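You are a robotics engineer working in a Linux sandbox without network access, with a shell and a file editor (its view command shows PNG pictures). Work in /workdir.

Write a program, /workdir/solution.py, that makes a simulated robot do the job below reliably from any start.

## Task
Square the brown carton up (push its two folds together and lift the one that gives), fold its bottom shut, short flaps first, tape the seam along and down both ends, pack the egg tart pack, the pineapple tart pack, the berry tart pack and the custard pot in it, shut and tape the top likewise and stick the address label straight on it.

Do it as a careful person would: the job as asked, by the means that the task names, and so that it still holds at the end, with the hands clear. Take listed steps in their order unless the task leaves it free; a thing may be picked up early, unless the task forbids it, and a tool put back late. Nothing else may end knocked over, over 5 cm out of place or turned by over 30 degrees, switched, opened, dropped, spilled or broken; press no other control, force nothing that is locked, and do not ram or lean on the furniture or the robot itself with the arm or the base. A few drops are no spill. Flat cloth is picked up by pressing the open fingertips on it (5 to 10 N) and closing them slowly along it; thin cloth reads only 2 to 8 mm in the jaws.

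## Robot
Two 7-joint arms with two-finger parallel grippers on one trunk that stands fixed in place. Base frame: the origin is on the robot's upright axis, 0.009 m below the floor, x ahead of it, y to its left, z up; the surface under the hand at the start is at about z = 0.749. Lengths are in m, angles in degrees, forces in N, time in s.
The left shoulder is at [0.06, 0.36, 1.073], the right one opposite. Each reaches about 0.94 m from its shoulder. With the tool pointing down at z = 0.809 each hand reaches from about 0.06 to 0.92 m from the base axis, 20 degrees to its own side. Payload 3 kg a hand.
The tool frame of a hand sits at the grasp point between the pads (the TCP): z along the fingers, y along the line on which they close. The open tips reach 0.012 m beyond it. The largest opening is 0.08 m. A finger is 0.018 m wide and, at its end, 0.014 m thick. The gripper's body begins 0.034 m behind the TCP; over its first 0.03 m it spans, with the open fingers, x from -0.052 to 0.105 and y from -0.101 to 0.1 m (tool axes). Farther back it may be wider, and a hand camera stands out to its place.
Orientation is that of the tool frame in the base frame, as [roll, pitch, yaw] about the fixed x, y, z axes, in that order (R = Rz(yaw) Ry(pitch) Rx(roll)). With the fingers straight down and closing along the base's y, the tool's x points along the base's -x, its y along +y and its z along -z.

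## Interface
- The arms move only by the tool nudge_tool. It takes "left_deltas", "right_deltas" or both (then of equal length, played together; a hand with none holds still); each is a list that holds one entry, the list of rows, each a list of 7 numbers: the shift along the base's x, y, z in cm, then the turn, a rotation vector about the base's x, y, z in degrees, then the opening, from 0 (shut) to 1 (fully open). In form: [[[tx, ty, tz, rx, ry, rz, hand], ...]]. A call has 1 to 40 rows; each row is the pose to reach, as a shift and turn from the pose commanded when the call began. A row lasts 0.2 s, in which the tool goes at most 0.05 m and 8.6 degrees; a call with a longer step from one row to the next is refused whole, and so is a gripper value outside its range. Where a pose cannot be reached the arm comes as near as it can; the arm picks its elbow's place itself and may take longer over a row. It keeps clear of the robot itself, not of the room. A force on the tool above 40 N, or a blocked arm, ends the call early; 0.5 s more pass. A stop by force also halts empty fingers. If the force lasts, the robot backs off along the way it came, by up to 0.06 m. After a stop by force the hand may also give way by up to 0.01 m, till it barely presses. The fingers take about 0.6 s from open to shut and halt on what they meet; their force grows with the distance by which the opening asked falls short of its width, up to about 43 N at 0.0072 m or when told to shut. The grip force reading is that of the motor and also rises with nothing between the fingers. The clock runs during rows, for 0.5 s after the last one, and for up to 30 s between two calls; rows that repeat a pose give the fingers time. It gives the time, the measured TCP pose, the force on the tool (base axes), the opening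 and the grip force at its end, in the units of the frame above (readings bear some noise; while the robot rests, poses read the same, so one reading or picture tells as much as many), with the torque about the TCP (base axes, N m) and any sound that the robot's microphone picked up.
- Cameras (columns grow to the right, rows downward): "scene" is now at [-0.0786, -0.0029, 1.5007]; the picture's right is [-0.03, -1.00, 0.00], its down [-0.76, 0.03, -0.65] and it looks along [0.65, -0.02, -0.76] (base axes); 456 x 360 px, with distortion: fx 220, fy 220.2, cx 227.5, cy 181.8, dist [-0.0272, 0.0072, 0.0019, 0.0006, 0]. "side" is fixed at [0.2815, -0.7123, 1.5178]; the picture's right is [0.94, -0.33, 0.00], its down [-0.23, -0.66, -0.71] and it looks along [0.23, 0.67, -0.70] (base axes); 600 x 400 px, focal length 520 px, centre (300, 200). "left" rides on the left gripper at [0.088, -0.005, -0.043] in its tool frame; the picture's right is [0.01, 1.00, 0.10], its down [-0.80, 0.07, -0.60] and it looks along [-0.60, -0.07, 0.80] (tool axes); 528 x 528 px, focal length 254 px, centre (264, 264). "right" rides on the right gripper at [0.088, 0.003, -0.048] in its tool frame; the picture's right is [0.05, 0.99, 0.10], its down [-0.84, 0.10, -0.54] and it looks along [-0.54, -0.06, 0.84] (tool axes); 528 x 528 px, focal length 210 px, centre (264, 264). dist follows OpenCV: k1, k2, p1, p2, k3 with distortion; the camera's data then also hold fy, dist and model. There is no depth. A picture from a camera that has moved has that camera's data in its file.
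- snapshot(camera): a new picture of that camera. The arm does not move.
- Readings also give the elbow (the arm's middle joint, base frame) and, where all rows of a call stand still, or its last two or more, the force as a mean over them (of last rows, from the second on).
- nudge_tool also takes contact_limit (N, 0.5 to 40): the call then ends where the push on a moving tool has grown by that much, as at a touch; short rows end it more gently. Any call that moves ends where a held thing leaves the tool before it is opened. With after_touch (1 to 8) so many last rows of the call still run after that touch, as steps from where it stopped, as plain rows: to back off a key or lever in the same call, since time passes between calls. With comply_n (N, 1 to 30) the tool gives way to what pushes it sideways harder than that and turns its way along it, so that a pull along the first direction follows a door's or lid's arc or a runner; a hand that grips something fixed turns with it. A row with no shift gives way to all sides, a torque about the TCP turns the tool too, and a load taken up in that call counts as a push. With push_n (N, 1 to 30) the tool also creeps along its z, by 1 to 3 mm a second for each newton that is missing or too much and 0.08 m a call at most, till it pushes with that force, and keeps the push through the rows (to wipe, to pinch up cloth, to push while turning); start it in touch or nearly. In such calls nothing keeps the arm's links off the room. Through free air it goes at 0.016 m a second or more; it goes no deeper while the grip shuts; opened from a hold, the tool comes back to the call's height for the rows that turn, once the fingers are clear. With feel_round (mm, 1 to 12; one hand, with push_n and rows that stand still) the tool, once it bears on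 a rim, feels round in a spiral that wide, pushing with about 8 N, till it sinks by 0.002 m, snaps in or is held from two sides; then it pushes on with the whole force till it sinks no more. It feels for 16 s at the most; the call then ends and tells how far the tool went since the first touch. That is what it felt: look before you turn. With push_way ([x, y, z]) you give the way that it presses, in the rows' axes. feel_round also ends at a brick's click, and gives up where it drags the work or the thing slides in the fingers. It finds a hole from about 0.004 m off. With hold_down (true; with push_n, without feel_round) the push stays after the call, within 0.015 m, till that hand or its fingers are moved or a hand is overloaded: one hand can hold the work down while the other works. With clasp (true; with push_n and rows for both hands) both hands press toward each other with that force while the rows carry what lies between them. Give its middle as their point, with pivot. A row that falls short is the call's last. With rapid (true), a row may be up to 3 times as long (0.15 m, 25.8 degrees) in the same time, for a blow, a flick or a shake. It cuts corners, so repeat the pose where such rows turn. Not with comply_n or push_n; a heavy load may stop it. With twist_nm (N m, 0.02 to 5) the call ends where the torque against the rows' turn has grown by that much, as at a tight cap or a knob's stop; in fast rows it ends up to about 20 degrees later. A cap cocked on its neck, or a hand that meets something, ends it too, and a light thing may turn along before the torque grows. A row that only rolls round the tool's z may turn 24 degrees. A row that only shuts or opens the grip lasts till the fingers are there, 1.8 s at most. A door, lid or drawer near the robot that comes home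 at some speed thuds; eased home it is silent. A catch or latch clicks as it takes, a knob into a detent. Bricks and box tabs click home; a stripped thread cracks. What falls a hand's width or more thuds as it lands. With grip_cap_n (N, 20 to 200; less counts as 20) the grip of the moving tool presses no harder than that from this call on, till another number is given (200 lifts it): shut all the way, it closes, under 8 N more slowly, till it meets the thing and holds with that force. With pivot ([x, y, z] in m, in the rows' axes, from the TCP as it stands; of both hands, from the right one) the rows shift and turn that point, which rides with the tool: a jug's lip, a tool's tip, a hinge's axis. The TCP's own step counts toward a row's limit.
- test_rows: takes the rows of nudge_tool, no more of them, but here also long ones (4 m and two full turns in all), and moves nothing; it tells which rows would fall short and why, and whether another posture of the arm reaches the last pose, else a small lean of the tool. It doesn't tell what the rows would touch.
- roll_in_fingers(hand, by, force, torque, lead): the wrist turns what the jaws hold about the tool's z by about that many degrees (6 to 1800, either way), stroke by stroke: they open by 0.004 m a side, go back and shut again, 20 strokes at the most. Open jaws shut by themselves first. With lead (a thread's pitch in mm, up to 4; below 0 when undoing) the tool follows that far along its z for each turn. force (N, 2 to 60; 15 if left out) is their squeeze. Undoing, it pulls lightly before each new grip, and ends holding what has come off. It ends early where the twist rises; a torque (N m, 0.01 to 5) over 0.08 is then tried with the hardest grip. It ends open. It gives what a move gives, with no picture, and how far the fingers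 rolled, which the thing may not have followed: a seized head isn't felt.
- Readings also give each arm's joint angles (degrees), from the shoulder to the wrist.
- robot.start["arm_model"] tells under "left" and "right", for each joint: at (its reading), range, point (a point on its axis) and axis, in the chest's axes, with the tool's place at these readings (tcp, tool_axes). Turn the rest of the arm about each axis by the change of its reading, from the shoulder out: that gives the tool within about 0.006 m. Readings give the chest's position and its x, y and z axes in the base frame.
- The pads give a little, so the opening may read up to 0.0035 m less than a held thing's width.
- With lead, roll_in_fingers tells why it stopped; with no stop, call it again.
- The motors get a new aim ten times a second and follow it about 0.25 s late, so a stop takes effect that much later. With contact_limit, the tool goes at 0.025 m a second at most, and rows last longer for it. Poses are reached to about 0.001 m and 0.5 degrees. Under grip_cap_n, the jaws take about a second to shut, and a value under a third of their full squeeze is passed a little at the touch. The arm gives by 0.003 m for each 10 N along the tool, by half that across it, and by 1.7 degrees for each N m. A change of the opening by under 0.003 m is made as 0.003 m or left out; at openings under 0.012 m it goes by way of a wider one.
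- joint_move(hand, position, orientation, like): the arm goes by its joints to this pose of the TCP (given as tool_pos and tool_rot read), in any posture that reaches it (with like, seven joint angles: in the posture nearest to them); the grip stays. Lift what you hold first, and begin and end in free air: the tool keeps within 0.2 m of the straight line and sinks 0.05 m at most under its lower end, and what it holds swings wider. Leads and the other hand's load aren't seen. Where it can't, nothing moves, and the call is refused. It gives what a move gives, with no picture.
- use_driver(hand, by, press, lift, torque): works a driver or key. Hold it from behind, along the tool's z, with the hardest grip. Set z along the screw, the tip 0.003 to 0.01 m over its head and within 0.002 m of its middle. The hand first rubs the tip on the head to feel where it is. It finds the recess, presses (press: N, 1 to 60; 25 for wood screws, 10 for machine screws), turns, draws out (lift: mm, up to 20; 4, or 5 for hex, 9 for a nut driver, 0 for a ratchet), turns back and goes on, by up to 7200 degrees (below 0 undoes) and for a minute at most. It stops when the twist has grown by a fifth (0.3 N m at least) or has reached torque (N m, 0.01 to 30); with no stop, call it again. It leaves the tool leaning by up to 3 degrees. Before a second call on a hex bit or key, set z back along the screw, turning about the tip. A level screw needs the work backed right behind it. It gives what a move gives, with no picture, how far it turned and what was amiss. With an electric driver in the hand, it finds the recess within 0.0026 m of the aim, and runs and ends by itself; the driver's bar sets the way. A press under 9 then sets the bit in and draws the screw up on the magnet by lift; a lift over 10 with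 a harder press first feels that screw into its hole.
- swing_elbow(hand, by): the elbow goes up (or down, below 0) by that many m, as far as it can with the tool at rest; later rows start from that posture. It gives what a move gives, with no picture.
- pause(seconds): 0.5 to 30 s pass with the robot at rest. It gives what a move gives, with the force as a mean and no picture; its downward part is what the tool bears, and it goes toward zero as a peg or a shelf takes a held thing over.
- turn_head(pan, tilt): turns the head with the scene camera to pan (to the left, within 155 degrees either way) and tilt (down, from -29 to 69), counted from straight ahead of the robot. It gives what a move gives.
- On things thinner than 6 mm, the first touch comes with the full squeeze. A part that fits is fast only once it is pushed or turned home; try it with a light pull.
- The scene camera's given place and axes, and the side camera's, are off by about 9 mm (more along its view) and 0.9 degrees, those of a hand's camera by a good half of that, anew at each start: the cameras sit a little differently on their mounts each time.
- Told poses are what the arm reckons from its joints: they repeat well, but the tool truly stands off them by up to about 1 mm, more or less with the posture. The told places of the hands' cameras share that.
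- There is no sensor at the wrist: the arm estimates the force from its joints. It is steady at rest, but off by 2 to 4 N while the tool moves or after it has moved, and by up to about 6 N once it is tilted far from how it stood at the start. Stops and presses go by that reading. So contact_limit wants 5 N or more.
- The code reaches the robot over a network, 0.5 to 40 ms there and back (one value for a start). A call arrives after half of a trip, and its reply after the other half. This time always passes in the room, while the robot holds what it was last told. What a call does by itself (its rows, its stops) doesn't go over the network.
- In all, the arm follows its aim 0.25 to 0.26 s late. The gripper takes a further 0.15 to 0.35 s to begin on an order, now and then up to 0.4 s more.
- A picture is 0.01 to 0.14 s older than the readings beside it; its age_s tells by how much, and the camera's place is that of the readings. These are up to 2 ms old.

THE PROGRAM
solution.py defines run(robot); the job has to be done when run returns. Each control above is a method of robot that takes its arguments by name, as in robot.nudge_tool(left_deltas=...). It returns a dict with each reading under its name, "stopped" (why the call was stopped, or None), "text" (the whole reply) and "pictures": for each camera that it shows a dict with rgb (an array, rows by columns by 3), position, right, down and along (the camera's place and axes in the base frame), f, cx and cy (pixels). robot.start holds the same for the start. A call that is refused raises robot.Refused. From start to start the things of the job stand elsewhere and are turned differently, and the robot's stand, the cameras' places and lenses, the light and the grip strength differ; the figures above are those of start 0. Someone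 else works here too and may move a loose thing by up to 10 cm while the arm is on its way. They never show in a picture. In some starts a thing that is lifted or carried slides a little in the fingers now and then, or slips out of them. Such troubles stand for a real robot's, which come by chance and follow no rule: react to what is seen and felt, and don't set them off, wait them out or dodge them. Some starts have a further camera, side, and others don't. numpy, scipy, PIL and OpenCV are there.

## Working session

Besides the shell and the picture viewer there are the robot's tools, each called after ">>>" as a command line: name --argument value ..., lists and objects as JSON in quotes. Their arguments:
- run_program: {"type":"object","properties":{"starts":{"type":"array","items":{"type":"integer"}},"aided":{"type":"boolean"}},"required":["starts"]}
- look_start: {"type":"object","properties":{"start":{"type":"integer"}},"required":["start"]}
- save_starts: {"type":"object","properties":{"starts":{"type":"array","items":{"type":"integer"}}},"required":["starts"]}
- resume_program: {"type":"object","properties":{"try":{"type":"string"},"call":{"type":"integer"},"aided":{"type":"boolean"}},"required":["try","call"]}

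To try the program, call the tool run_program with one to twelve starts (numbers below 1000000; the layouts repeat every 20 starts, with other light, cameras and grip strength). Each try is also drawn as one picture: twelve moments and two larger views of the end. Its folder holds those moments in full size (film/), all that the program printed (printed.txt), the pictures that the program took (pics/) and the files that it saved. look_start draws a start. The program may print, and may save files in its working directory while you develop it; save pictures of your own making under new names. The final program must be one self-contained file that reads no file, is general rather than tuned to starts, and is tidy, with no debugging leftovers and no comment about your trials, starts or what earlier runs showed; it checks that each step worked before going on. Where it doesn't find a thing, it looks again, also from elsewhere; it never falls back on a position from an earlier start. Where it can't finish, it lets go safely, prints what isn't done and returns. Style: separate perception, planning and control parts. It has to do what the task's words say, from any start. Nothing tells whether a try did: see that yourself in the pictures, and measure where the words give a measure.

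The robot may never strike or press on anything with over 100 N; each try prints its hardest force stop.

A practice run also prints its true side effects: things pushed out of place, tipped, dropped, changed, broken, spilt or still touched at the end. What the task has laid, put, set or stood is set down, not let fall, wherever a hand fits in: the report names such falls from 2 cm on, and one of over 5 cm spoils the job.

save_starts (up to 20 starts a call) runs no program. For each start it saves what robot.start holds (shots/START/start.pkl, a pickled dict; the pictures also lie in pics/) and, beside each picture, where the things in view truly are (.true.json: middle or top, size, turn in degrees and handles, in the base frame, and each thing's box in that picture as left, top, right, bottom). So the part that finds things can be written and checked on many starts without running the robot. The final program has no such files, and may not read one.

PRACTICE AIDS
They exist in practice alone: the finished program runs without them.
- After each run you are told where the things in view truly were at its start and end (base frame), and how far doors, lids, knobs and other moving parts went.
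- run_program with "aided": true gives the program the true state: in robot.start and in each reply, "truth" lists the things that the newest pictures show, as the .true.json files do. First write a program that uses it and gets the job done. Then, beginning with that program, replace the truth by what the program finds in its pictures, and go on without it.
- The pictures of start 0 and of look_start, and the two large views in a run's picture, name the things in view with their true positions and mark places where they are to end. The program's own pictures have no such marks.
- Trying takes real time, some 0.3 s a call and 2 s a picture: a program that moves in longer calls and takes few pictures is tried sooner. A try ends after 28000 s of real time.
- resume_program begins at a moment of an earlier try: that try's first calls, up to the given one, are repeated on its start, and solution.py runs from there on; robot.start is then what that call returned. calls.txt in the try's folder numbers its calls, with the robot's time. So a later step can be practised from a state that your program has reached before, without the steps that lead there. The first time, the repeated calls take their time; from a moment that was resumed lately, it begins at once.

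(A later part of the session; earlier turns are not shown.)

```bash
cd /workdir && cat src/c_perception.py
```

```text
# ======================================================================================
# Perception
# ======================================================================================

CAMERAS = ("left", "right", "scene")
COLOURS = {  # hue, saturation, and brightness in proportion to the table's
    "table": ((115, 200), (0.13, 0.6), (0, 9)), "table in any light": ((105, 225), (0.11, 0.6), (0, 9)),
    "brown": ((12, 48), (0.22, 1), (0, 9)),
    "yellow": ((36, 62), (0.48, 1), (0, 9)), "lime": ((62, 108), (0.25, 1), (0, 9)),
    "pink": ((-45, -4), (0.25, 0.62), (0, 9)), "blue": ((203, 240), (0.32, 1), (0, 9)),
    "red to orange": ((-14, 39), (0.48, 1), (0, 9)), "white": ((-80, 280), (0, 0.14), (1.3, 9))}
PLACE, TILT = ("x", "y", "yaw"), ("z", "roll", "pitch")
FAINT_FIT, GOOD_FIT, SURE_FIT = 0.27, 0.55, 0.7
CELL = 0.01
TABLE_GRID = np.stack(np.meshgrid(np.arange(0.15, 1.25, CELL), np.arange(-0.8, 0.7, CELL), [0.0], indexing="ij"), -1)[:, :, 0]


class View:
    """A picture without distortion, its camera's frame, and what the robot itself (blocks and balls) covers of it."""

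    def __init__(self, camera, picture, blocks, balls):
        self.camera, self.rgb, self.masks = camera, picture["rgb"], {}
        self.lens = np.array([[picture["f"], 0, picture["cx"] - 0.5],
                              [0, picture.get("fy", picture["f"]), picture["cy"] - 0.5], [0, 0, 1]])
        if "dist" in picture:
            self.rgb = cv2.undistort(self.rgb, self.lens, np.array(picture["dist"]))
        axes = np.column_stack([picture["right"], picture["down"], picture["along"]])
        self.told = self.frame = pose(picture["position"], Rotation.from_matrix(axes).as_matrix())
        covered = np.uint8(self.silhouette(blocks))
        for *centre, radius in balls:
            way = centre - self.frame[:3, 3]
            depth = way @ self.frame[:3, 2]
            if depth > max(radius, 0.4 * norm(way)):
                size = 1.15 * radius * self.lens[0, 0] * norm(way) / depth ** 2
                cv2.circle(covered, self.project(np.array(centre)).astype(int).tolist(), int(size) + 3, 1, -1)
        self.covered = covered > 0

    def correct(self, mount, white):
        self.frame = self.told @ mount
        self.smooth = cv2.GaussianBlur((self.rgb / white).astype(np.float32), (0, 0), 0.7)
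        self.hsv = cv2.cvtColor(self.smooth, cv2.COLOR_RGB2HSV)
        self.hsv[..., 0] = wrap(self.hsv[..., 0] - 100) + 100
        self.masks = {}

    def mask(self, colour):
        if colour not in self.masks:
            low, high = np.array(COLOURS[colour], float).T
            mask = cv2.inRange(self.hsv, low, high) > 0
            self.masks[colour] = mask if "table" in colour else ndimage.binary_fill_holes(mask & ~self.covered)
        return self.masks[colour]

    def project(self, points):
        seen = (points - self.frame[:3, 3]) @ self.frame[:3, :3]
        return seen[..., :2] / np.maximum(seen[..., 2:], 0.002) * self.lens.diagonal()[:2] + self.lens[:2, 2]

    def silhouette(self, blocks):
        mask = np.zeros(self.rgb.shape[:2], np.uint8)
        for block in blocks:
            hull = cv2.convexHull((self.project(block.corners()).clip(-9000, 9000) * 4).astype(np.int32))
            cv2.fillConvexPoly(mask, hull, 1, shift=2)
        return mask > 0

    def distance(self, block):
        return norm(block.frame[:3, 3] - self.frame[:3, 3])


def pick(mask, pixels):
    """A mask's values at pixels, False outside the picture."""
    column, row = np.moveaxis((pixels + 1.5).clip(0, np.array(mask.shape[::-1]) + 1).astype(int), -1, 0)
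    return np.pad(mask, 1)[row, column]


def white_balance(views):
    """The colour that a camera gives to a grey as bright as the table."""
    pixels = np.vstack([view.rgb[::4, ::4].reshape(-1, 3) for view in views]) + 0.5
    bright, white = pixels[(pixels.sum(1) > np.median(pixels.sum(1))) & (pixels.max(1) < 250)], np.ones(3)
    for limit in (0.4, 0.25, 0.15, 0.1):
        grey = bright[(bright / white).min(1) > (1 - limit) * (bright / white).max(1)]
        white = np.median(grey / grey.mean(1, keepdims=True), axis=0)
    hue, saturation, value = cv2.cvtColor((pixels / white).astype(np.float32)[None], cv2.COLOR_RGB2HSV)[0].T
    return white * np.median(value[(abs(hue - 160) < 35) & (saturation > 0.15) & (value > 30)])


def match_features(views):
    """Pairs of rays that seem to show one spot: the numbers of their views (n, 2) and the rays (n, 2, 3)."""
    rays, looks = [], []
    for view in views:
        finder = cv2.SIFT_create(900, contrastThreshold=0.015, enable_precise_upscale=True)
        spots, look = finder.detectAndCompute(cv2.cvtColor(view.rgb, cv2.COLOR_RGB2GRAY), np.uint8(~view.covered))
        rays.append([unit(inv(view.lens) @ (*spot.pt, 1)) for spot in spots])
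        looks.append(np.sqrt(look / look.sum(1, keepdims=True)))
    matches = [((i, j), (rays[i][best.queryIdx], rays[j][best.trainIdx]))
               for i, j in itertools.combinations(range(len(views)), 2)
               for best, second in cv2.BFMatcher().knnMatch(looks[i], looks[j], k=2) if best.distance < 0.78 * second.distance]
    return map(np.array, zip(*matches))


def calibrate(views):
    """How each camera truly sits against its told place, so that matched rays meet; and the spots where they do."""
    def mounts(errors):
        return {camera: pose(error[:3] * 0.005, Rotation.from_rotvec(error[3:] * 0.5, degrees=True).as_matrix())
                for camera, error in zip(CAMERAS, errors.reshape(-1, 6))}

    def misses(errors):
        mount = mounts(errors)
        frames = np.array([view.told @ mount[view.camera] for view in views])[pairs]
        first, second = np.einsum("nkij,nkj->kni", frames[..., :3, :3], rays)
        across, base = np.cross(first, second), frames[:, 1, :3, 3] - frames[:, 0, :3, 3]
        spread = norm(across, axis=1) + 1e-9
        ranges = [(np.cross(base, ray) * across).sum(1) / spread ** 2 for ray in (second, first)]
        return (230 * (base * across).sum(1) / spread / np.hypot(*ranges), (np.minimum(*ranges) > 0.12) & (spread > 0.05),
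                frames[:, 0, :3, 3] + first * ranges[0][:, None])

    pairs, rays = match_features(views)
    errors = np.zeros(6 * len(CAMERAS))
    for gate in (15, 4, 1.5):
        miss, plausible, _ = misses(errors)
        good = plausible & (abs(miss) < gate)
        errors = least_squares(lambda e: np.append(misses(e)[0][good], 0.3 * e), errors, loss="cauchy", f_scale=gate / 4).x
    return mounts(errors), misses(errors)[2][good]


def colour_share(views, colour, points):
    """For each point, in which part of the views that could show it it has this colour."""
    shown, coloured = 0.0, 0.0
    for view in views:
        pixels = view.project(points)
        shown, coloured = shown + pick(~view.covered, pixels), coloured + pick(view.mask(colour), pixels)
    return coloured / np.maximum(shown, (len(views) + 3) / 4)


def guess(thing, views, places):
    """Up to three copies of a thing, placed and turned so that its colour shows all over it and not beside it."""
    def some(points, count):
        return points[np.random.default_rng(0).permutation(len(points))[:count]]

    def share(points, yaw=0):
        return colour_share(views, thing.colour, places[:, None] + at(turn(Z, yaw), points)).mean(1)

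    blocks = thing.but(pose()).coloured_blocks()
    within = some(np.vstack([block.points(block.half.max() / 2, 0.004) for block in blocks]), 60)
    corners = np.vstack([block.corners() for block in blocks])
    low, high = corners.min(0), corners.max(0)
    around = Block(pose(), low - (0.02, 0.02, 0), (*high[:2] + 0.02, low[2])).points(0.02)
    around = some(around[Block(pose(), low, high).distance(around) > 0.015], 30)
    middle = within[np.argsort(norm(within[:, :2], axis=1))[:8]]
    places = places[np.argsort(0.6 * share(around[:8]) - share(middle))[:1000]]
    yaws = yaw_of(thing.frame) + wrap(np.arange(0, thing.period, 15), thing.period)
    scores = np.array([share(within, yaw) - 0.6 * share(around, yaw) for yaw in yaws])
    for _ in range(3):
        if scores.max() > 0.2:
            i, j = np.unravel_index(scores.argmax(), scores.shape)
            yield thing.but(flat(*places[j], yaws[i]))
            scores[np.ix_(abs(wrap(yaws - yaws[i], thing.period)) < 40, norm(places - places[j], axis=1) < 0.04)] = 0


def outline(view, blocks, others):
    """Points along the outline that blocks show, as mixes of their corners, and the outward normals there."""
    corners = [block.corners() for block in blocks]
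    pixels, one = view.project(np.vstack(corners)), np.eye(sum(map(len, corners)))
    ahead = (np.vstack(corners) - view.frame[:3, 3]) @ view.frame[:3, 2] > 0.02
    mixes, normals = [one[:0]], [pixels[:0]]
    for numbers in np.split(np.arange(len(one)), np.cumsum([len(part) for part in corners])[:-1]):
        ring = numbers[cv2.convexHull(np.float32(pixels[numbers]), returnPoints=False)[:, 0]]
        for i, j in zip(ring, np.roll(ring, -1)):
            way = pixels[j] - pixels[i]
            count = min(round(norm(way) / 4), 40)
            if count and ahead[i] and ahead[j]:
                part = (np.arange(count)[:, None] + 0.5) / count
                mixes.append(one[i] * (1 - part) + one[j] * part)
                normals.append(np.tile(unit((way[1], -way[0])), (count, 1)))
    mixes, normals = np.vstack(mixes), np.vstack(normals)
    points = mixes @ np.vstack(corners)
    spots = view.project(points)
    shape = cv2.morphologyEx(np.uint8(view.silhouette(blocks)), cv2.MORPH_CLOSE, np.ones((5, 5))) > 0
    free = pick(~(shape | view.covered), spots + 3 * normals) & pick(~view.covered, spots - 3 * normals)
    for block in others:
        free &= ~block.hides(view.frame[:3, 3], points)
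    return mixes[free], normals[free]


def find_edges(view, colour, spots, normals, reach):
    """How many pixels along each normal the colour ends; NaN where it doesn't within reach."""
    steps = np.arange(-reach - 3, reach + 4)
    lines = np.float32(spots[:, None] + steps[:, None] * normals[:, None])
    ending = ndimage.correlate1d(np.float32(pick(view.mask(colour), lines)), (1, 1, 1, 0, -1, -1, -1), axis=1)
    contrast = norm(np.gradient(cv2.remap(view.smooth, lines, None, cv2.INTER_LINEAR, borderMode=cv2.BORDER_REPLICATE), axis=1), axis=2)
    score = ((ending >= 2) * contrast * (1 - 0.5 * abs(steps) / reach))[:, 3:-3]
    best = score.argmax(1) + 3
    before, peak, after = (contrast[np.arange(len(spots)), best + k] for k in (-1, 0, 1))
    fraction = ((after - before) / np.maximum(4 * peak - 2 * before - 2 * after, 1e-6)).clip(-1, 1)
    return np.where(score.max(1) > 0, steps[best] + fraction, np.nan)


def fit(thing, views, freedoms, others=(), reaches=(0.025, 0.015, 0.008, 0.004, 0.004)):
    """A copy of the thing whose outline lies on the pictures' edges, and the part of the outline that does."""
    def corners_of(twin):
        return np.vstack([block.corners() for block in twin.coloured_blocks()])

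    nearest = [min(map(view.distance, thing.coloured_blocks())) for view in views]
    for reach in reaches:
        blocks, corners = thing.coloured_blocks(), corners_of(thing)
        variants = np.array([corners_of(thing.varied(name, 1)) for name in freedoms])
        slopes, gaps = [np.zeros((0, len(freedoms)))], [np.zeros(0)]
        for view, near in zip(views, nearest):
            mixes, normals = outline(view, blocks, others)
            if len(mixes):
                spots = view.project(mixes @ corners)
                gaps.append(find_edges(view, thing.colour, spots, normals, max(2, round(reach * view.lens[0, 0] / near))))
                slopes.append(((view.project(mixes @ variants) - spots) * normals).sum(2).T)
        slopes, gaps, change = np.vstack(slopes), np.nan_to_num(np.hstack(gaps), nan=1e4), np.zeros(len(freedoms))
        for scale in np.geomspace(reach * 400, reach * 150, 6):
            weighted = slopes.T / (1 + ((gaps - slopes @ change) / scale) ** 2) * (gaps < 1e3)
            change = np.linalg.solve(weighted @ slopes + 0.05 * np.eye(len(freedoms)), weighted @ gaps)
        for name, steps in zip(freedoms, change):
            thing = thing.varied(name, steps)
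    return thing, (abs(gaps - slopes @ change) < 2).sum() / (len(gaps) + 4)


def find_table(views, height):
    """The table, as a block whose x axis points away from the robot."""
    green = ndimage.binary_opening(colour_share(views, "table", TABLE_GRID + height * Z) > 0.45)
    if not green.any():
        raise Trouble("the table is not to be seen")
    parts = ndimage.label(ndimage.binary_dilation(green, iterations=5))[0] * green
    cells = TABLE_GRID[parts == np.bincount(parts[green]).argmax()]
    frame = turn(Z, wrap(cv2.minAreaRect(np.float32(cells[:, :2]))[2], 90))
    cells = at(inv(frame), cells)
    return Block(frame, cells.min(0), cells.max(0) + height * Z)


def before_leaflet(spots, stacks):
    """Which points of upright stacks lie before and above the leaning board on which most of the spots lie."""
    if len(spots) < 30:
        return False
    first, second, third = spots[np.random.default_rng(0).integers(len(spots), size=(3, 300))]
    normals = np.cross(second - first, third - first)
    on_plane = abs(((spots[:, None] - first) * normals).sum(2)) < 0.004 * norm(normals, axis=1)
    spots = spots[on_plane[:, on_plane.sum(0).argmax()]]
    normal = np.linalg.svd(spots - spots.mean(0), full_matrices=False)[2][2]
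    to_board = inv(aim(spots.mean(0), normal * normal[2], Z))
    _, across, before = np.moveaxis(at(to_board, stacks), -1, 0)
    low, high = np.percentile(at(to_board, spots)[:, 1], (1, 99))
    return (len(spots) > 25) & (across > low - 0.07) & (across < high + 0.07) & (before > 0.01) & (before[:, :1] < 0.015)


class Clutter:
    """Whatever stands on the table without being part of the job.

    Space counts as taken unless a picture shows the table, the leaflet or a known thing through it.
    """
    LAYERS = 30

    def __init__(self, views, spots, table, known):
        def showing(masks, points):
            return np.sum([pick(mask, view.project(points)) for view, mask in zip(views, masks)], axis=0)

        self.origin = TABLE_GRID[0, 0] + 2 * table.half[2] * Z
        cells = TABLE_GRID + self.origin[2] * Z
        green = [ndimage.binary_opening(view.mask("table in any light") & ~view.covered) for view in views]
        shapes = [view.silhouette(known) for view in views]
        unknown = [~(shape | view.covered) for view, shape in zip(views, shapes)]
        bare = (showing(green, cells) > 0) | (showing(unknown, cells) < 2)
        under = np.min([block.distance(TABLE_GRID + block.frame[2, 3] * Z) for block in known], axis=0) < 0.018
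        doubtful = ndimage.binary_opening((table.distance(cells - 0.1 * Z) < -0.01) & ~bare & ~under, np.ones((3, 3)))
        stacks = cells[doubtful][:, None] + np.arange(self.LAYERS)[:, None] * CELL * Z
        raised = spots[(spots[:, 2] > self.origin[2] + 0.02) & (table.distance(spots - 0.35 * Z) < 0)]
        raised = raised[np.min([block.distance(raised) for block in known], axis=0) > 0.015]
        empty = (showing(green, stacks).cumsum(1) + showing(shapes, stacks) > 0) | before_leaflet(raised, stacks)
        taken = np.zeros(bare.shape + (self.LAYERS + 14,), bool)
        taken[doubtful, :self.LAYERS] = np.maximum.accumulate(~empty[:, ::-1], axis=1)[:, ::-1]
        taken[-1] = True
        self.field = (ndimage.distance_transform_edt(~taken) - 0.5) * CELL

    def distance(self, points):
        return ndimage.map_coordinates(self.field, np.moveaxis(points - self.origin, -1, 0) / CELL, order=1, mode="nearest")


def right_way_round(blank, views):
    """The blank, or a copy turned half round, whichever has its slots where the pictures show dark lines."""
    def contrast(twin):
        lines = [pick(view.hsv[..., 2] * ~view.covered, view.project(at(twin.frame, twin.SLOTS))) for view in views]
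        return ((np.median(lines, axis=1) - np.min(lines, axis=1)) * np.all(lines, axis=1)).sum()

    return max(blank, blank.but(blank.frame @ turn(Z, 180)), key=contrast)


def is_in_place(world, thing, views, least_fit=FAINT_FIT, within=0.01):
    """Whether pictures show a thing where it is known to be."""
    shifts = (0,) if isinstance(thing, (Pot, Gun)) else (-50, 50, -25, 25, 0)
    fits = [fit(thing.varied("x", steps), views, PLACE, world.hiding(thing), (0.012, 0.008, 0.004)) for steps in shifts]
    twin, score = max(fits, key=lambda found: found[1])
    return score > least_fit and twin.offset_from(thing) < within


def fits_best(world, thing, rivals, views):
    """Whether no other form of a thing agrees clearly better with the pictures."""
    own, *others = (fit(form, views, PLACE, world.hiding(thing), (0.004,))[1] for form in (thing, *rivals))
    return own > max(others) - 0.04


def taped_length(views, face, length):
    """How much of a face's x axis, up to a length, shows tape: of a fuller colour than the card beside it, or glaring."""
    def paleness(view, sideways):
        spots = [[(along, side, 0) for side in sideways] for along in np.arange(0.001, length, 0.002)]
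        return 1.01 - np.median(pick(view.hsv[..., 1], view.project(at(face, spots))), axis=1)

    taped = [abs(paleness(view, (-0.012, 0, 0.012)) / paleness(view, (-0.055, -0.04, 0.04, 0.055)) - 1) > 0.2
             for view in views if unit(view.frame[:3, 3] - face[:3, 3]) @ face[:3, 2] > 0.3]
    return length * np.any(taped, axis=0).mean()


def recognise(world, thing, views, freedoms=PLACE, anywhere=False):
    """Update a thing from pictures, seeking it where it was or anywhere on the table. Gives the fit, 0 if it is poor."""
    starts = [thing]
    if anywhere:
        level = world.height + (thing.FEEDER_HEIGHT if thing is world.label else 0)
        starts += guess(thing, views, TABLE_GRID[world.table.distance(TABLE_GRID + 0.5 * Z) < 0.03] + level * Z)
    twin, score = max((fit(start, views, freedoms, world.hiding(thing)) for start in starts), key=lambda found: found[1])
    if score < GOOD_FIT:
        return 0
    thing.become(right_way_round(twin, views) if isinstance(thing, Blank) and anywhere else twin)
    return score


def take_stock(world, views, spots):
    """Fill in the world from pictures of the whole table. Gives the names of the things that they don't show."""
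    world.table = find_table(views, world.height)
    known_size = [world.gun, world.label, world.carton]
    missing = [thing.name for thing in known_size if not recognise(world, thing, views, PLACE + ("z",), anywhere=True)]
    if missing:
        return missing
    levels = np.array([thing.frame[2, 3] for thing in known_size]) - (0, Label.FEEDER_HEIGHT, 0)
    world.height = np.median(levels)
    for thing in world.goods:
        if not recognise(world, thing, views, PLACE + tuple(thing.measures), anywhere=True):
            missing.append(thing.name)
    if missing:
        return missing
    packs = world.goods[:3]
    width, length, height = np.median([(*sorted((pack["width"], pack["length"])), pack["height"]) for pack in packs], axis=0)
    for pack in packs:
        pack.become(pack.but(width=width, length=length, height=height))
        if not recognise(world, pack, views, anywhere=True):
            return [pack.name]
    for thing, level in zip(known_size, levels):
        thing.frame = shift(0, 0, world.height - level) @ thing.frame
        recognise(world, thing, views)
    table = world.table = find_table(views, world.height)
    feeder = world.feeder = world.label.feeder()
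    side_table = Block(table.frame, table.half * (-1, 1, -1) + 0.02 * Y, table.half + (0, 0.6, 0.06))
    world.fixed = [table, side_table, feeder, Clutter(views, spots, table, world.blocks() + world.label.blocks() + [feeder])]
    return []
```

```bash
cd /workdir && cat src/f_control.py src/e_ways.py
```

```text
# ======================================================================================
# Control
# ======================================================================================

ROW_TIME, MOST_ROWS = 0.2, 40


class Arms:
    """Both arms: poses in, robot calls out."""

    def __init__(self, robot, world):
        self.robot, self.world, self.reading = robot, world, robot.start
        self.aim = {hand: self.pose(hand) for hand in HANDS}
        self.opening = {hand: min(self.width(hand), WIDEST) for hand in HANDS}

    def pose(self, hand):
        rotation = Rotation.from_euler("xyz", self.reading[hand + "_tool_rot"], degrees=True)
        return pose(self.reading[hand + "_tool_pos"], rotation.as_matrix())

    def force(self, hand):
        return np.array(self.reading[hand + "_wrist_force"])

    def width(self, hand):
        return self.reading[hand + "_gripper_width"]

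    def holds(self, hand):
        """Whether something thicker than a sheet is pressed between the fingers."""
        return self.width(hand) > 0.012 and self.reading[hand + "_grip_force"] > 2

    def heard(self, sound):
        return sound in self.reading.get("heard", "")

    def joints(self):
        return {hand: np.array(self.reading[hand + "_joint angles"]) for hand in HANDS}

    def balls(self, but_for=None):
        return {hand: hand_balls(self.width(hand), self.world.load(hand, but_for)) for hand in HANDS}

    def _call(self, control, **arguments):
        self.reading = getattr(self.robot, control)(**arguments)
        for hand, (thing, grip) in list(self.world.held.items()):
            thing.frame = self.pose(hand) @ inv(grip)
            if hand + " hand): the held thing left" in (self.reading["stopped"] or ""):
                self.world.lose(hand)

    def _play(self, rows, **options):
        """Send rows of poses ({hand: poses}). False if the robot stopped on the way."""
        for first in range(0, max(map(len, rows.values())), MOST_ROWS):
            part = {hand: poses[first:first + MOST_ROWS] for hand, poses in rows.items()}
            deltas = {hand + "_deltas": [[[*map(float, (row[:3, 3] - self.aim[hand][:3, 3]) * 100),
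                                           *map(float, rotation_between(self.aim[hand], row)),
                                           float(np.clip(self.opening[hand] / WIDEST, 0, 1))] for row in poses]]
                      for hand, poses in part.items()}
            self._call("nudge_tool", **deltas, **options)
            if self.reading["stopped"] or any("out of reach" in key for key in self.reading):
                self.aim.update({hand: self.pose(hand) for hand in part})
                return False
            self.aim.update({hand: poses[-1] for hand, poses in part.items()})
        return True

    def try_move(self, stages, speed=0.15, turning=35, settle=0, **options):
        """Go through stages in straight lines. False if stopped on the way."""
        now = {hand: self.aim[hand] for stage in stages for hand in stage}
        rows = subdivide([now] + stages, speed * ROW_TIME, turning * ROW_TIME)
        return self._play({hand: poses[1:] + poses[-1:] * settle for hand, poses in rows.items()}, **options)

    def move(self, stages, speed=0.15, **options):
        if not self.try_move(stages, speed, **options):
            raise Trouble("a move was cut short (%s)" % (self.reading["stopped"] or "out of reach"))

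    def touch(self, stage, limit=6):
        """Go slowly toward a stage. True if something was met before it."""
        return not self.try_move([stage], 0.012, contact_limit=limit)

    def feel_way(self, stages):
        """Go slowly through stages that are low enough to meet a thing that has been moved there."""
        self.move(stages, 0.025, settle=2, contact_limit=12)

    def withdraw(self, hand, length=0.06):
        return self.try_move([{hand: up(0.01) @ self.aim[hand] @ up(-length)}], 0.06)

    def grip(self, openings, **options):
        if not options and all(self.opening[hand] == opening for hand, opening in openings.items()):
            return
        self.opening.update(openings)
        self._play({hand: [self.aim[hand]] * 2 for hand in openings}, **options)

    def wait(self, seconds):
        self._call("pause", seconds=seconds)

    def plan(self, stages, alone=False):
        return plan_stroke(stages, self.joints(), self.balls(but_for=self.world.label), self.world.obstacles(), alone)

    def _routes(self, goals, caution):
        """Routes for a list of (hand, posture), one arm after the other, or None."""
        joints, balls, routes = self.joints(), self.balls(), []
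        least_gap = min(0.1 * caution, arms_gap(joints, balls), arms_gap({**joints, **dict(goals)}, balls)) - 0.005
        for hand, goal in goals:
            start, joints[hand] = joints[hand], goal
            other_arm = body_balls(OTHER[hand], joints[OTHER[hand]], balls[OTHER[hand]])
            route = (arms_gap(joints, balls) > least_gap
                     and plan_route(hand, start, goal, balls[hand], other_arm, self.world.obstacles(), caution))
            if not route:
                return None
            routes.append((hand, route))
        return routes

    def travel(self, goals):
        """Bring arms to postures ({hand: joints}) through free air; the one that is in the other's way goes first."""
        orders = sorted(itertools.permutations(goals.items()),
                        key=lambda order: -arms_gap({**self.joints(), **dict(order[:1])}, self.balls()))
        orders += [((OTHER[order[0][0]], PARKED), *order) for order in orders]
        routes = next(filter(None, (self._routes(order, caution) for caution in (1, 0.5) for order in orders)), None)
        if routes is None:
            raise Trouble("no free way for the arm")
        for hand, route in routes:
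            for via in route:
                for leg in short_legs(hand, self.joints()[hand], via):
                    if abs(leg - self.joints()[hand]).max() > 2:
                        self._joint_move(hand, leg)

    def _joint_move(self, hand, joints):
        target = tool_pose(hand, joints)
        angles = Rotation.from_matrix(target[:3, :3]).as_euler("xyz", degrees=True)
        try:
            self._call("joint_move", hand=hand, position=target[:3, 3].tolist(), orientation=angles.tolist(),
                       like=joints.tolist())
        except self.robot.Refused:
            if abs(joints - self.joints()[hand]).max() < 20:
                return self.move([{hand: target}])
            self._joint_move(hand, (joints + self.joints()[hand]) / 2)
            return self._joint_move(hand, joints)
        self.aim[hand] = self.pose(hand) if self.reading["stopped"] else target
        if self.reading["stopped"]:
            raise Trouble("the arm was stopped (%s)" % self.reading["stopped"])

    def reach(self, stages):
        """Go to each hand's first pose in the stages, in a posture from which the rest can be followed.

        A hand that has no part in them is parked.
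        """
        goals, cost = self.plan(stages)
        if cost > 1:
            raise Trouble("the work is out of the arms' reach")
        self.travel({**AT_REST, **goals})

    def park(self, *hands):
        self.travel({hand: PARKED for hand in hands or HANDS})


class Eyes:
    """Takes the cameras where they see the things, and keeps the world up to date."""

    def __init__(self, arms, world):
        self.arms, self.world, self.corrections = arms, world, {}

    def views(self, cameras):
        arms, views = self.arms, []
        arms.wait(0.5)
        bodies = {hand: np.column_stack(body_balls(hand, arms.joints()[hand], hand_balls(arms.width(hand)))) for hand in HANDS}
        for camera in cameras:
            blocks = hand_blocks(arms.pose(camera), arms.width(camera)) if camera in HANDS else []
            balls = np.vstack([body[:9] if hand == camera else body for hand, body in bodies.items()])
            views.append(View(camera, arms.robot.snapshot(camera=camera)["pictures"][camera], blocks, balls))
            if self.corrections:
                views[-1].correct(*self.corrections[camera])
        return views

    def survey(self):
        """See the whole table, learn how the cameras sit, and find all things."""
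        self.arms.park()
        self.arms.robot.turn_head(pan=-3, tilt=50)
        for twist in (0, 25, -25):
            views = self.views(["scene"])
            for hand in HANDS:
                for frame in survey_poses(hand, twist):
                    self.arms.reach([{hand: frame}])
                    views += self.views([hand])
            mounts, spots = calibrate(views)
            for camera, mount in mounts.items():
                self.corrections[camera] = mount, white_balance([view for view in views if view.camera == camera])
            for view in views:
                view.correct(*self.corrections[view.camera])
            missing = take_stock(self.world, views, spots)
            if not missing:
                return
        raise Trouble("not to be seen: " + ", ".join(missing))

    def look_at(self, place, twist=0, height=0.27):
        """Pictures of a place from the head and from the empty hands."""
        stage = {}
        for hand in HANDS:
            if hand not in self.world.held:
                for bearing in (117 + twist, 150, 180, 210):
                    frame = viewpoint(place, -END[hand] * bearing, height)
                    if (path_clearance([frame], hand_balls(WIDEST), self.world.obstacles()) > 0.04
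                            and self.arms.plan([{**stage, hand: frame}], alone=not stage)[1] < 0.6):
                        stage[hand] = frame
                        break
        if stage:
            self.arms.reach([stage])
            self.arms.grip(dict.fromkeys(stage, WIDEST))
        return self.views([*stage, "scene"])

    def locate(self, *forms, freedoms=PLACE):
        """Measure where a thing is, and give the one of its possible forms that it has.

        If it has gone from its place, seek it on the whole table, also from other sides and further off.
        """
        thing = forms[0]
        for twist, height in ((0, 0.27), (35, 0.33), (-25, 0.36)):
            top = max(block.corners()[:, 2].max() for block in thing.blocks())
            views = self.look_at(np.append(thing.frame[:2, 3], (self.world.height + top) / 2), twist, height)
            searches = [(freedoms, False, SURE_FIT), (freedoms, True, GOOD_FIT)][len(forms) > 1:]
            if twist and thing in self.world.loose():
                searches.append((freedoms + TILT, True, GOOD_FIT))
            for *search, wanted in searches:
                scores = [recognise(self.world, form, views, *search) for form in forms]
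                if max(scores) >= wanted:
                    return forms[np.argmax(scores)]
        raise Trouble("the %s is not to be seen" % thing.name)

    def still_there(self, thing, cameras, **tolerances):
        """Whether the cameras, as they stand, see a thing in its known place."""
        return is_in_place(self.world, thing, self.views(cameras), **tolerances)

    def check_loose_things(self):
        views = self.views(CAMERAS)
        for thing in self.world.loose():
            if not is_in_place(self.world, thing, views, SURE_FIT, 0.004):
                self.locate(thing)

    def measure_tape(self):
        """How much of the carton's upper seam is taped, and how far the tape goes down each end."""
        carton = self.world.carton
        self.arms.reach([both(lambda end: viewpoint(carton.seam_end(end)[:3, 3], yaw_of(carton.seam_end(end)), 0.16))])
        self.arms.grip(dict.fromkeys(HANDS, WIDEST))
        views = self.views(HANDS)
        if not recognise(self.world, carton, views):
            raise Trouble("the carton is not as it should be after taping")
        edges = [carton.seam_end(end) for end in (-1, 1)]
        return (sum(taped_length(views, edge @ turn(Z, 180), carton.HALF[0]) for edge in edges),
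                [taped_length(views, edge @ turn(Y, 90), 0.05) for edge in edges])

    def measure_hold(self, hand):
        """See whether a held pack or pot has slid in the fingers, and if so, note how it is held now."""
        thing, _ = self.world.held[hand]
        squeezed = thing.but(width=self.arms.width(hand) + 0.001) if isinstance(thing, Pack) else thing
        twin, score = fit(squeezed, self.views([hand]), ("x", "y") + TILT)
        if score > GOOD_FIT and twin.offset_from(thing) > 0.006:
            self.world.held[hand] = thing, inv(twin.frame) @ self.arms.pose(hand)


# ======================================================================================
# Planning: where to work, how to take hold, and where to set things aside
# ======================================================================================

WORK_PLACE = flat(0.548, -0.078, 0, -64)    # the middle of the region in which both arms reach all round a carton
WRIST_BALLS = np.array([(0, 0, -back, 0.05) for back in (0.142, 0.192, 0.242)])


def swept(stroke, tool_balls, cartons=()):
    """The space near the table that the hands pass through and that these cartons take, as balls."""
    space = np.vstack([carry_balls(frame, np.vstack([tool_balls[hand], WRIST_BALLS]))
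                       for hand, poses in subdivide(whole(stroke), 0.015, 8).items() for frame in poses]
                      + [carton.balls() for carton in cartons])
    return space[space[:, 2] - space[:, 3] < 1.03]


def room_in(space, blocks):
    return clearance(space[:, :3], space[:, 3], blocks) if len(space) else math.inf


class Claim:
    """The space that coming work takes: balls that it sweeps, and the carton wherever it comes to stand."""

    def __init__(self, balls=NO_BALLS, cartons=()):
        self.balls, self.blocks = balls, [block for carton in cartons for block in carton.blocks()]

    def bars_hand(self, thing, offsets):
        """Whether the carton would keep a hand from taking the thing, were that shifted by these offsets."""
        if not self.blocks:
            return np.zeros(len(offsets), bool)
        balls = hand_balls(opening_for(thing), WRIST_BALLS)
        hands = [np.vstack([carry_balls(up(height) @ thing.frame @ grip, balls) for height in (0, 0.07)])
                 for grip in grips(thing)[:8] if isinstance(thing, Gun) or fit_for_packing(grip)]
        return np.all([clearance(offsets[:, None] + hand[:, :3], hand[:, 3], self.blocks) < 0.011 for hand in hands], axis=0)

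    def covers(self, thing):
        return room_in(self.balls, thing.blocks()) < 0.003 or self.bars_hand(thing, ORIGIN[None])[0]

    def room_below(self, level, centres, radii):
        """How far groups of balls lie, seen from above, from what is swept under a level."""
        free = np.ones(TABLE_GRID.shape[:2], bool)
        free[-1, -1] = False
        for x, y, _, radius in self.balls[self.balls[:, 2] - self.balls[:, 3] < level]:
            free &= np.hypot(TABLE_GRID[..., 0] - x, TABLE_GRID[..., 1] - y) > radius
        cells = np.moveaxis(centres - TABLE_GRID[0, 0], -1, 0)[:2] / CELL
        return (ndimage.map_coordinates(ndimage.distance_transform_edt(free) * CELL, cells, order=1) - radii).min(-1)


def free_places(world, thing, needed, wanted):
    """Frames for a thing on the bare table, outside the claim that is needed; best outside the wanted one, and near."""
    spots = TABLE_GRID[::2, ::2].reshape(-1, 3) + world.height * Z
    spots, rated = spots[(spots[:, 0] > 0.3) & (spots[:, 0] < 0.9)], []
    yaws = range(-45, 61, 15) if thing is world.gun else yaw_of(thing.frame) + wrap(np.arange(0, thing.period, 30), thing.period)
    for yaw in yaws:
        turned = thing.but(turn(Z, yaw))
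        centres, radii = turned.balls()[:, :3], turned.balls()[:, 3]
        level = world.height + (centres[:, 2] + radii).max() + 0.012
        cells = spots[world.table.distance(spots[:, None] + centres[centres[:, 2] - radii < 0.01] - 0.3 * Z).max(1) < -0.02]
        balls = cells[:, None] + centres, radii
        leeway, elbow_room = needed.room_below(level, *balls), clearance(*balls, world.obstacles(thing)[1:])
        unwanted = (wanted.room_below(level, *balls) < 0.015) | wanted.bars_hand(turned, cells)
        stretch = np.min([norm((cells - shoulder)[:, :2], axis=1) for shoulder in SHOULDER.values()], axis=0)
        costs = (norm(cells - thing.frame[:3, 3], axis=1) + abs(wrap(yaw - yaw_of(thing.frame))) / 900 + unwanted
                 + 0.7 * shortfall(elbow_room, 0.05) + 2 * shortfall(leeway, 0.025) + 0.3 * (cells[:, 0] > 0.82)
                 + shortfall(stretch - 0.3, 0.15) + shortfall(0.82 - stretch, 0.04))
        free = (leeway > 0.01) & (elbow_room > 0.012) & ~needed.bars_hand(turned, cells)
        rated += [(cost, *cell, yaw) for cost, cell in zip(costs[free], cells[free])]
    return [flat(*place) for _, *place in sorted(rated)]


def hands_with(opening, load=NO_BALLS):
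    return {"left": hand_balls(opening), "right": hand_balls(opening, load)}


def difficulty(stroke, tool_balls, obstacles, cartons=()):
    """How hard a stroke is to reach, and to keep clear of the obstacles on the table (under 1 is feasible)."""
    tightness = shortfall(room_in(swept(stroke, tool_balls, cartons), obstacles[1:]), 0.02)
    return tightness if tightness >= 1 else max(tightness, plan_stroke(whole(stroke), AT_REST, tool_balls, obstacles)[1])


def shutting_work(frame):
    """The strokes that need most reach and room while the carton stands in a frame: (stroke, tool balls, cartons)."""
    with_gun = hands_with(0.03, Gun().but(inv(GUN_GRIP)).balls())
    taped = Carton().but(frame, tip=-180).bent("bottom", x=90, y=90)
    upright = taped.but(tip=-360).bent("top", y=-60)
    rolls = {"first": clasping(taped.but(tip=-90), taped)["leave"], "second": clasping(taped, taped.but(tip=-270))["near"]}
    return [(rolls, hands_with(0.04), []), (taping(taped), with_gun, [taped]), (taping(upright), with_gun, []),
            (splaying(upright), hands_with(0.06), [upright]), (folding_longs(upright, -62, True), hands_with(0.02), [])]


def turning_work(lying_frame, frame):
    """The same for rolling it, when it lies on its side in another frame."""
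    tube = Carton().but(lying_frame)
    taped = tube.but(frame, tip=-180).bent("bottom", x=90, y=90)
    return [(clasping(start, goal), hands_with(0.04), carry_path(start, goal, 0)[::3])
            for start, goal in ((tube, tube.but(frame, tip=-180)), (taped, taped.but(lying_frame, tip=-270)))]


def tipping_work(lying_frame, frame):
    lying = Carton().but(lying_frame, tip=-270).bent("bottom", x=90, y=90)
    upright = lying.but(frame, tip=-360)
    return [(tipping(lying, upright), hands_with(0.04), tipping_path(lying, upright)[::3]),
            (clasping(lying, lying), hands_with(0.06), [])]


def easiest_place(world, work_in, near, yaws=(0,)):
    """A frame close to a given one in which some work is easy enough, or else the best there is."""
    best = math.inf, near
    for x, y, yaw in sorted(itertools.product((0, 0.015, -0.015, -0.03), (0, -0.02, 0.02, -0.04, -0.06), yaws),
                            key=lambda option: norm(np.array(option) * (1, 1, 0.002))):
        frame = near @ flat(x, y, 0, yaw)
        cost = shortfall(-world.table.distance(at(frame, 0, 0, -0.3)) - 0.08, 0.06)
        for stroke, balls, cartons in work_in(frame):
            if cost < best[0]:
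                cost = max(cost, difficulty(stroke, balls, world.fixed + world.label.blocks(), cartons))
        if cost < best[0] - 0.03:
            best = cost, frame
        if cost < 0.55:
            break
    return best[1]


def choose_work_places(world):
    """Where the carton is to stand, where to lie, from where to be tipped up, and the claim of the work there."""
    standing = easiest_place(world, shutting_work, up(world.height) @ WORK_PLACE)
    lying = easiest_place(world, lambda frame: turning_work(frame, standing), standing @ shift(0, 0.03, 0), (0, -10, -20))
    tipped = easiest_place(world, lambda frame: tipping_work(frame, standing), lying, (0, 10, 20))
    work = shutting_work(standing) + turning_work(lying, standing) + tipping_work(tipped, standing)
    claim = Claim(np.vstack([swept(*part) for part in work]), [cartons[0] for *_, cartons in work if cartons])
    return standing, lying, tipped, claim


def choose_grip(world, thing, joints, obstacles):
    """The free hand, grip and opening with which a thing is best taken from between obstacles, or None."""
    options, candidates = [], grips(thing)
    for (rank, grip), opening in itertools.product(enumerate(candidates), opening_for(thing) - np.array([0, 0.006])):
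        way_up = [up(height) @ thing.frame @ grip for height in (0, 0.015, 0.04, 0.09)]
        room = path_clearance(way_up, hand_balls(opening, WRIST_BALLS), obstacles[1:])
        if room > 0.001:
            awkward = rank / len(candidates) + 0.8 * (not fit_for_packing(grip)) + 30 * (opening_for(thing) - opening)
            options.append((shortfall(room, 0.007) + awkward, grip, opening))
    best = 9, None
    for cost, grip, opening in sorted(options, key=lambda option: option[0]):
        for hand in ["right"] if thing is world.gun else HANDS:
            if cost < best[0] and hand not in world.held:
                stages = whole(setting_down(hand, thing.frame @ grip))
                reach = plan_stroke(stages, joints, hands_with(opening), world.obstacles(), alone=True)[1]
                if reach < 0.9 and cost + reach < best[0]:
                    best = cost + reach, (hand, grip, opening)
    return best[1]


def label_spot(carton, heading):
    """On the near long flap, the label's long side along the seam."""
    return carton.deck() @ shift(0, -0.037, 0) @ turn(Z, 0 if heading > 0 else 180)


def choose_label_hold(world, carton):
    """The hold on the label, and the hand's slope at the feeder, with the carton standing so; or None."""
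    obstacles = [block for block in world.fixed if block is not world.feeder]
    for limit, square, slope, side, camera_side in itertools.product((0.5, 0.9), (90, 75, 60), (28, 42), (1, -1), (-1, 1)):
        hold = side * square, side * camera_side
        peel = peeling(world.label, hold, slope)
        if (room_in(swept(peel, {"right": PALM_BALLS}), [world.feeder]) > 0.004
                and difficulty(peel, hands_with(0.04), obstacles + carton.blocks()) < limit
                and difficulty(sticking(label_spot(carton, hold[0]), hold, 10), hands_with(0.03), obstacles) < limit):
            return hold, slope
    return None


def choose_label_place(world, gun_at_home):
    """The shut carton, turned so that the label can be laid on it, and clear of the place where the gun belongs."""
    gun_space = np.vstack([gun_at_home.balls(), swept(setting_down("right", gun_at_home.frame @ GUN_GRIP), hands_with(0.05))])
    options = []
    for x, y, yaw in itertools.product((0.56, 0.52, 0.6, 0.48), (-0.05, -0.01, 0.03, 0.07), (-22, -10, -34)):
        goal = world.carton.but(flat(x, y, world.height, yaw))
        if room_in(gun_space, goal.blocks()) > 0.012:
            options.append((norm([x - 0.56, y + 0.04, (yaw + 22) / 400]), goal))
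    for _, goal in sorted(options, key=lambda option: option[0]):
        if (difficulty(clasping(world.carton, goal), hands_with(0.06), world.fixed, carry_path(world.carton, goal, 0)) < 0.7
                and choose_label_hold(world, goal)):
            return goal
    raise Trouble("there is no place to label the carton in")
```

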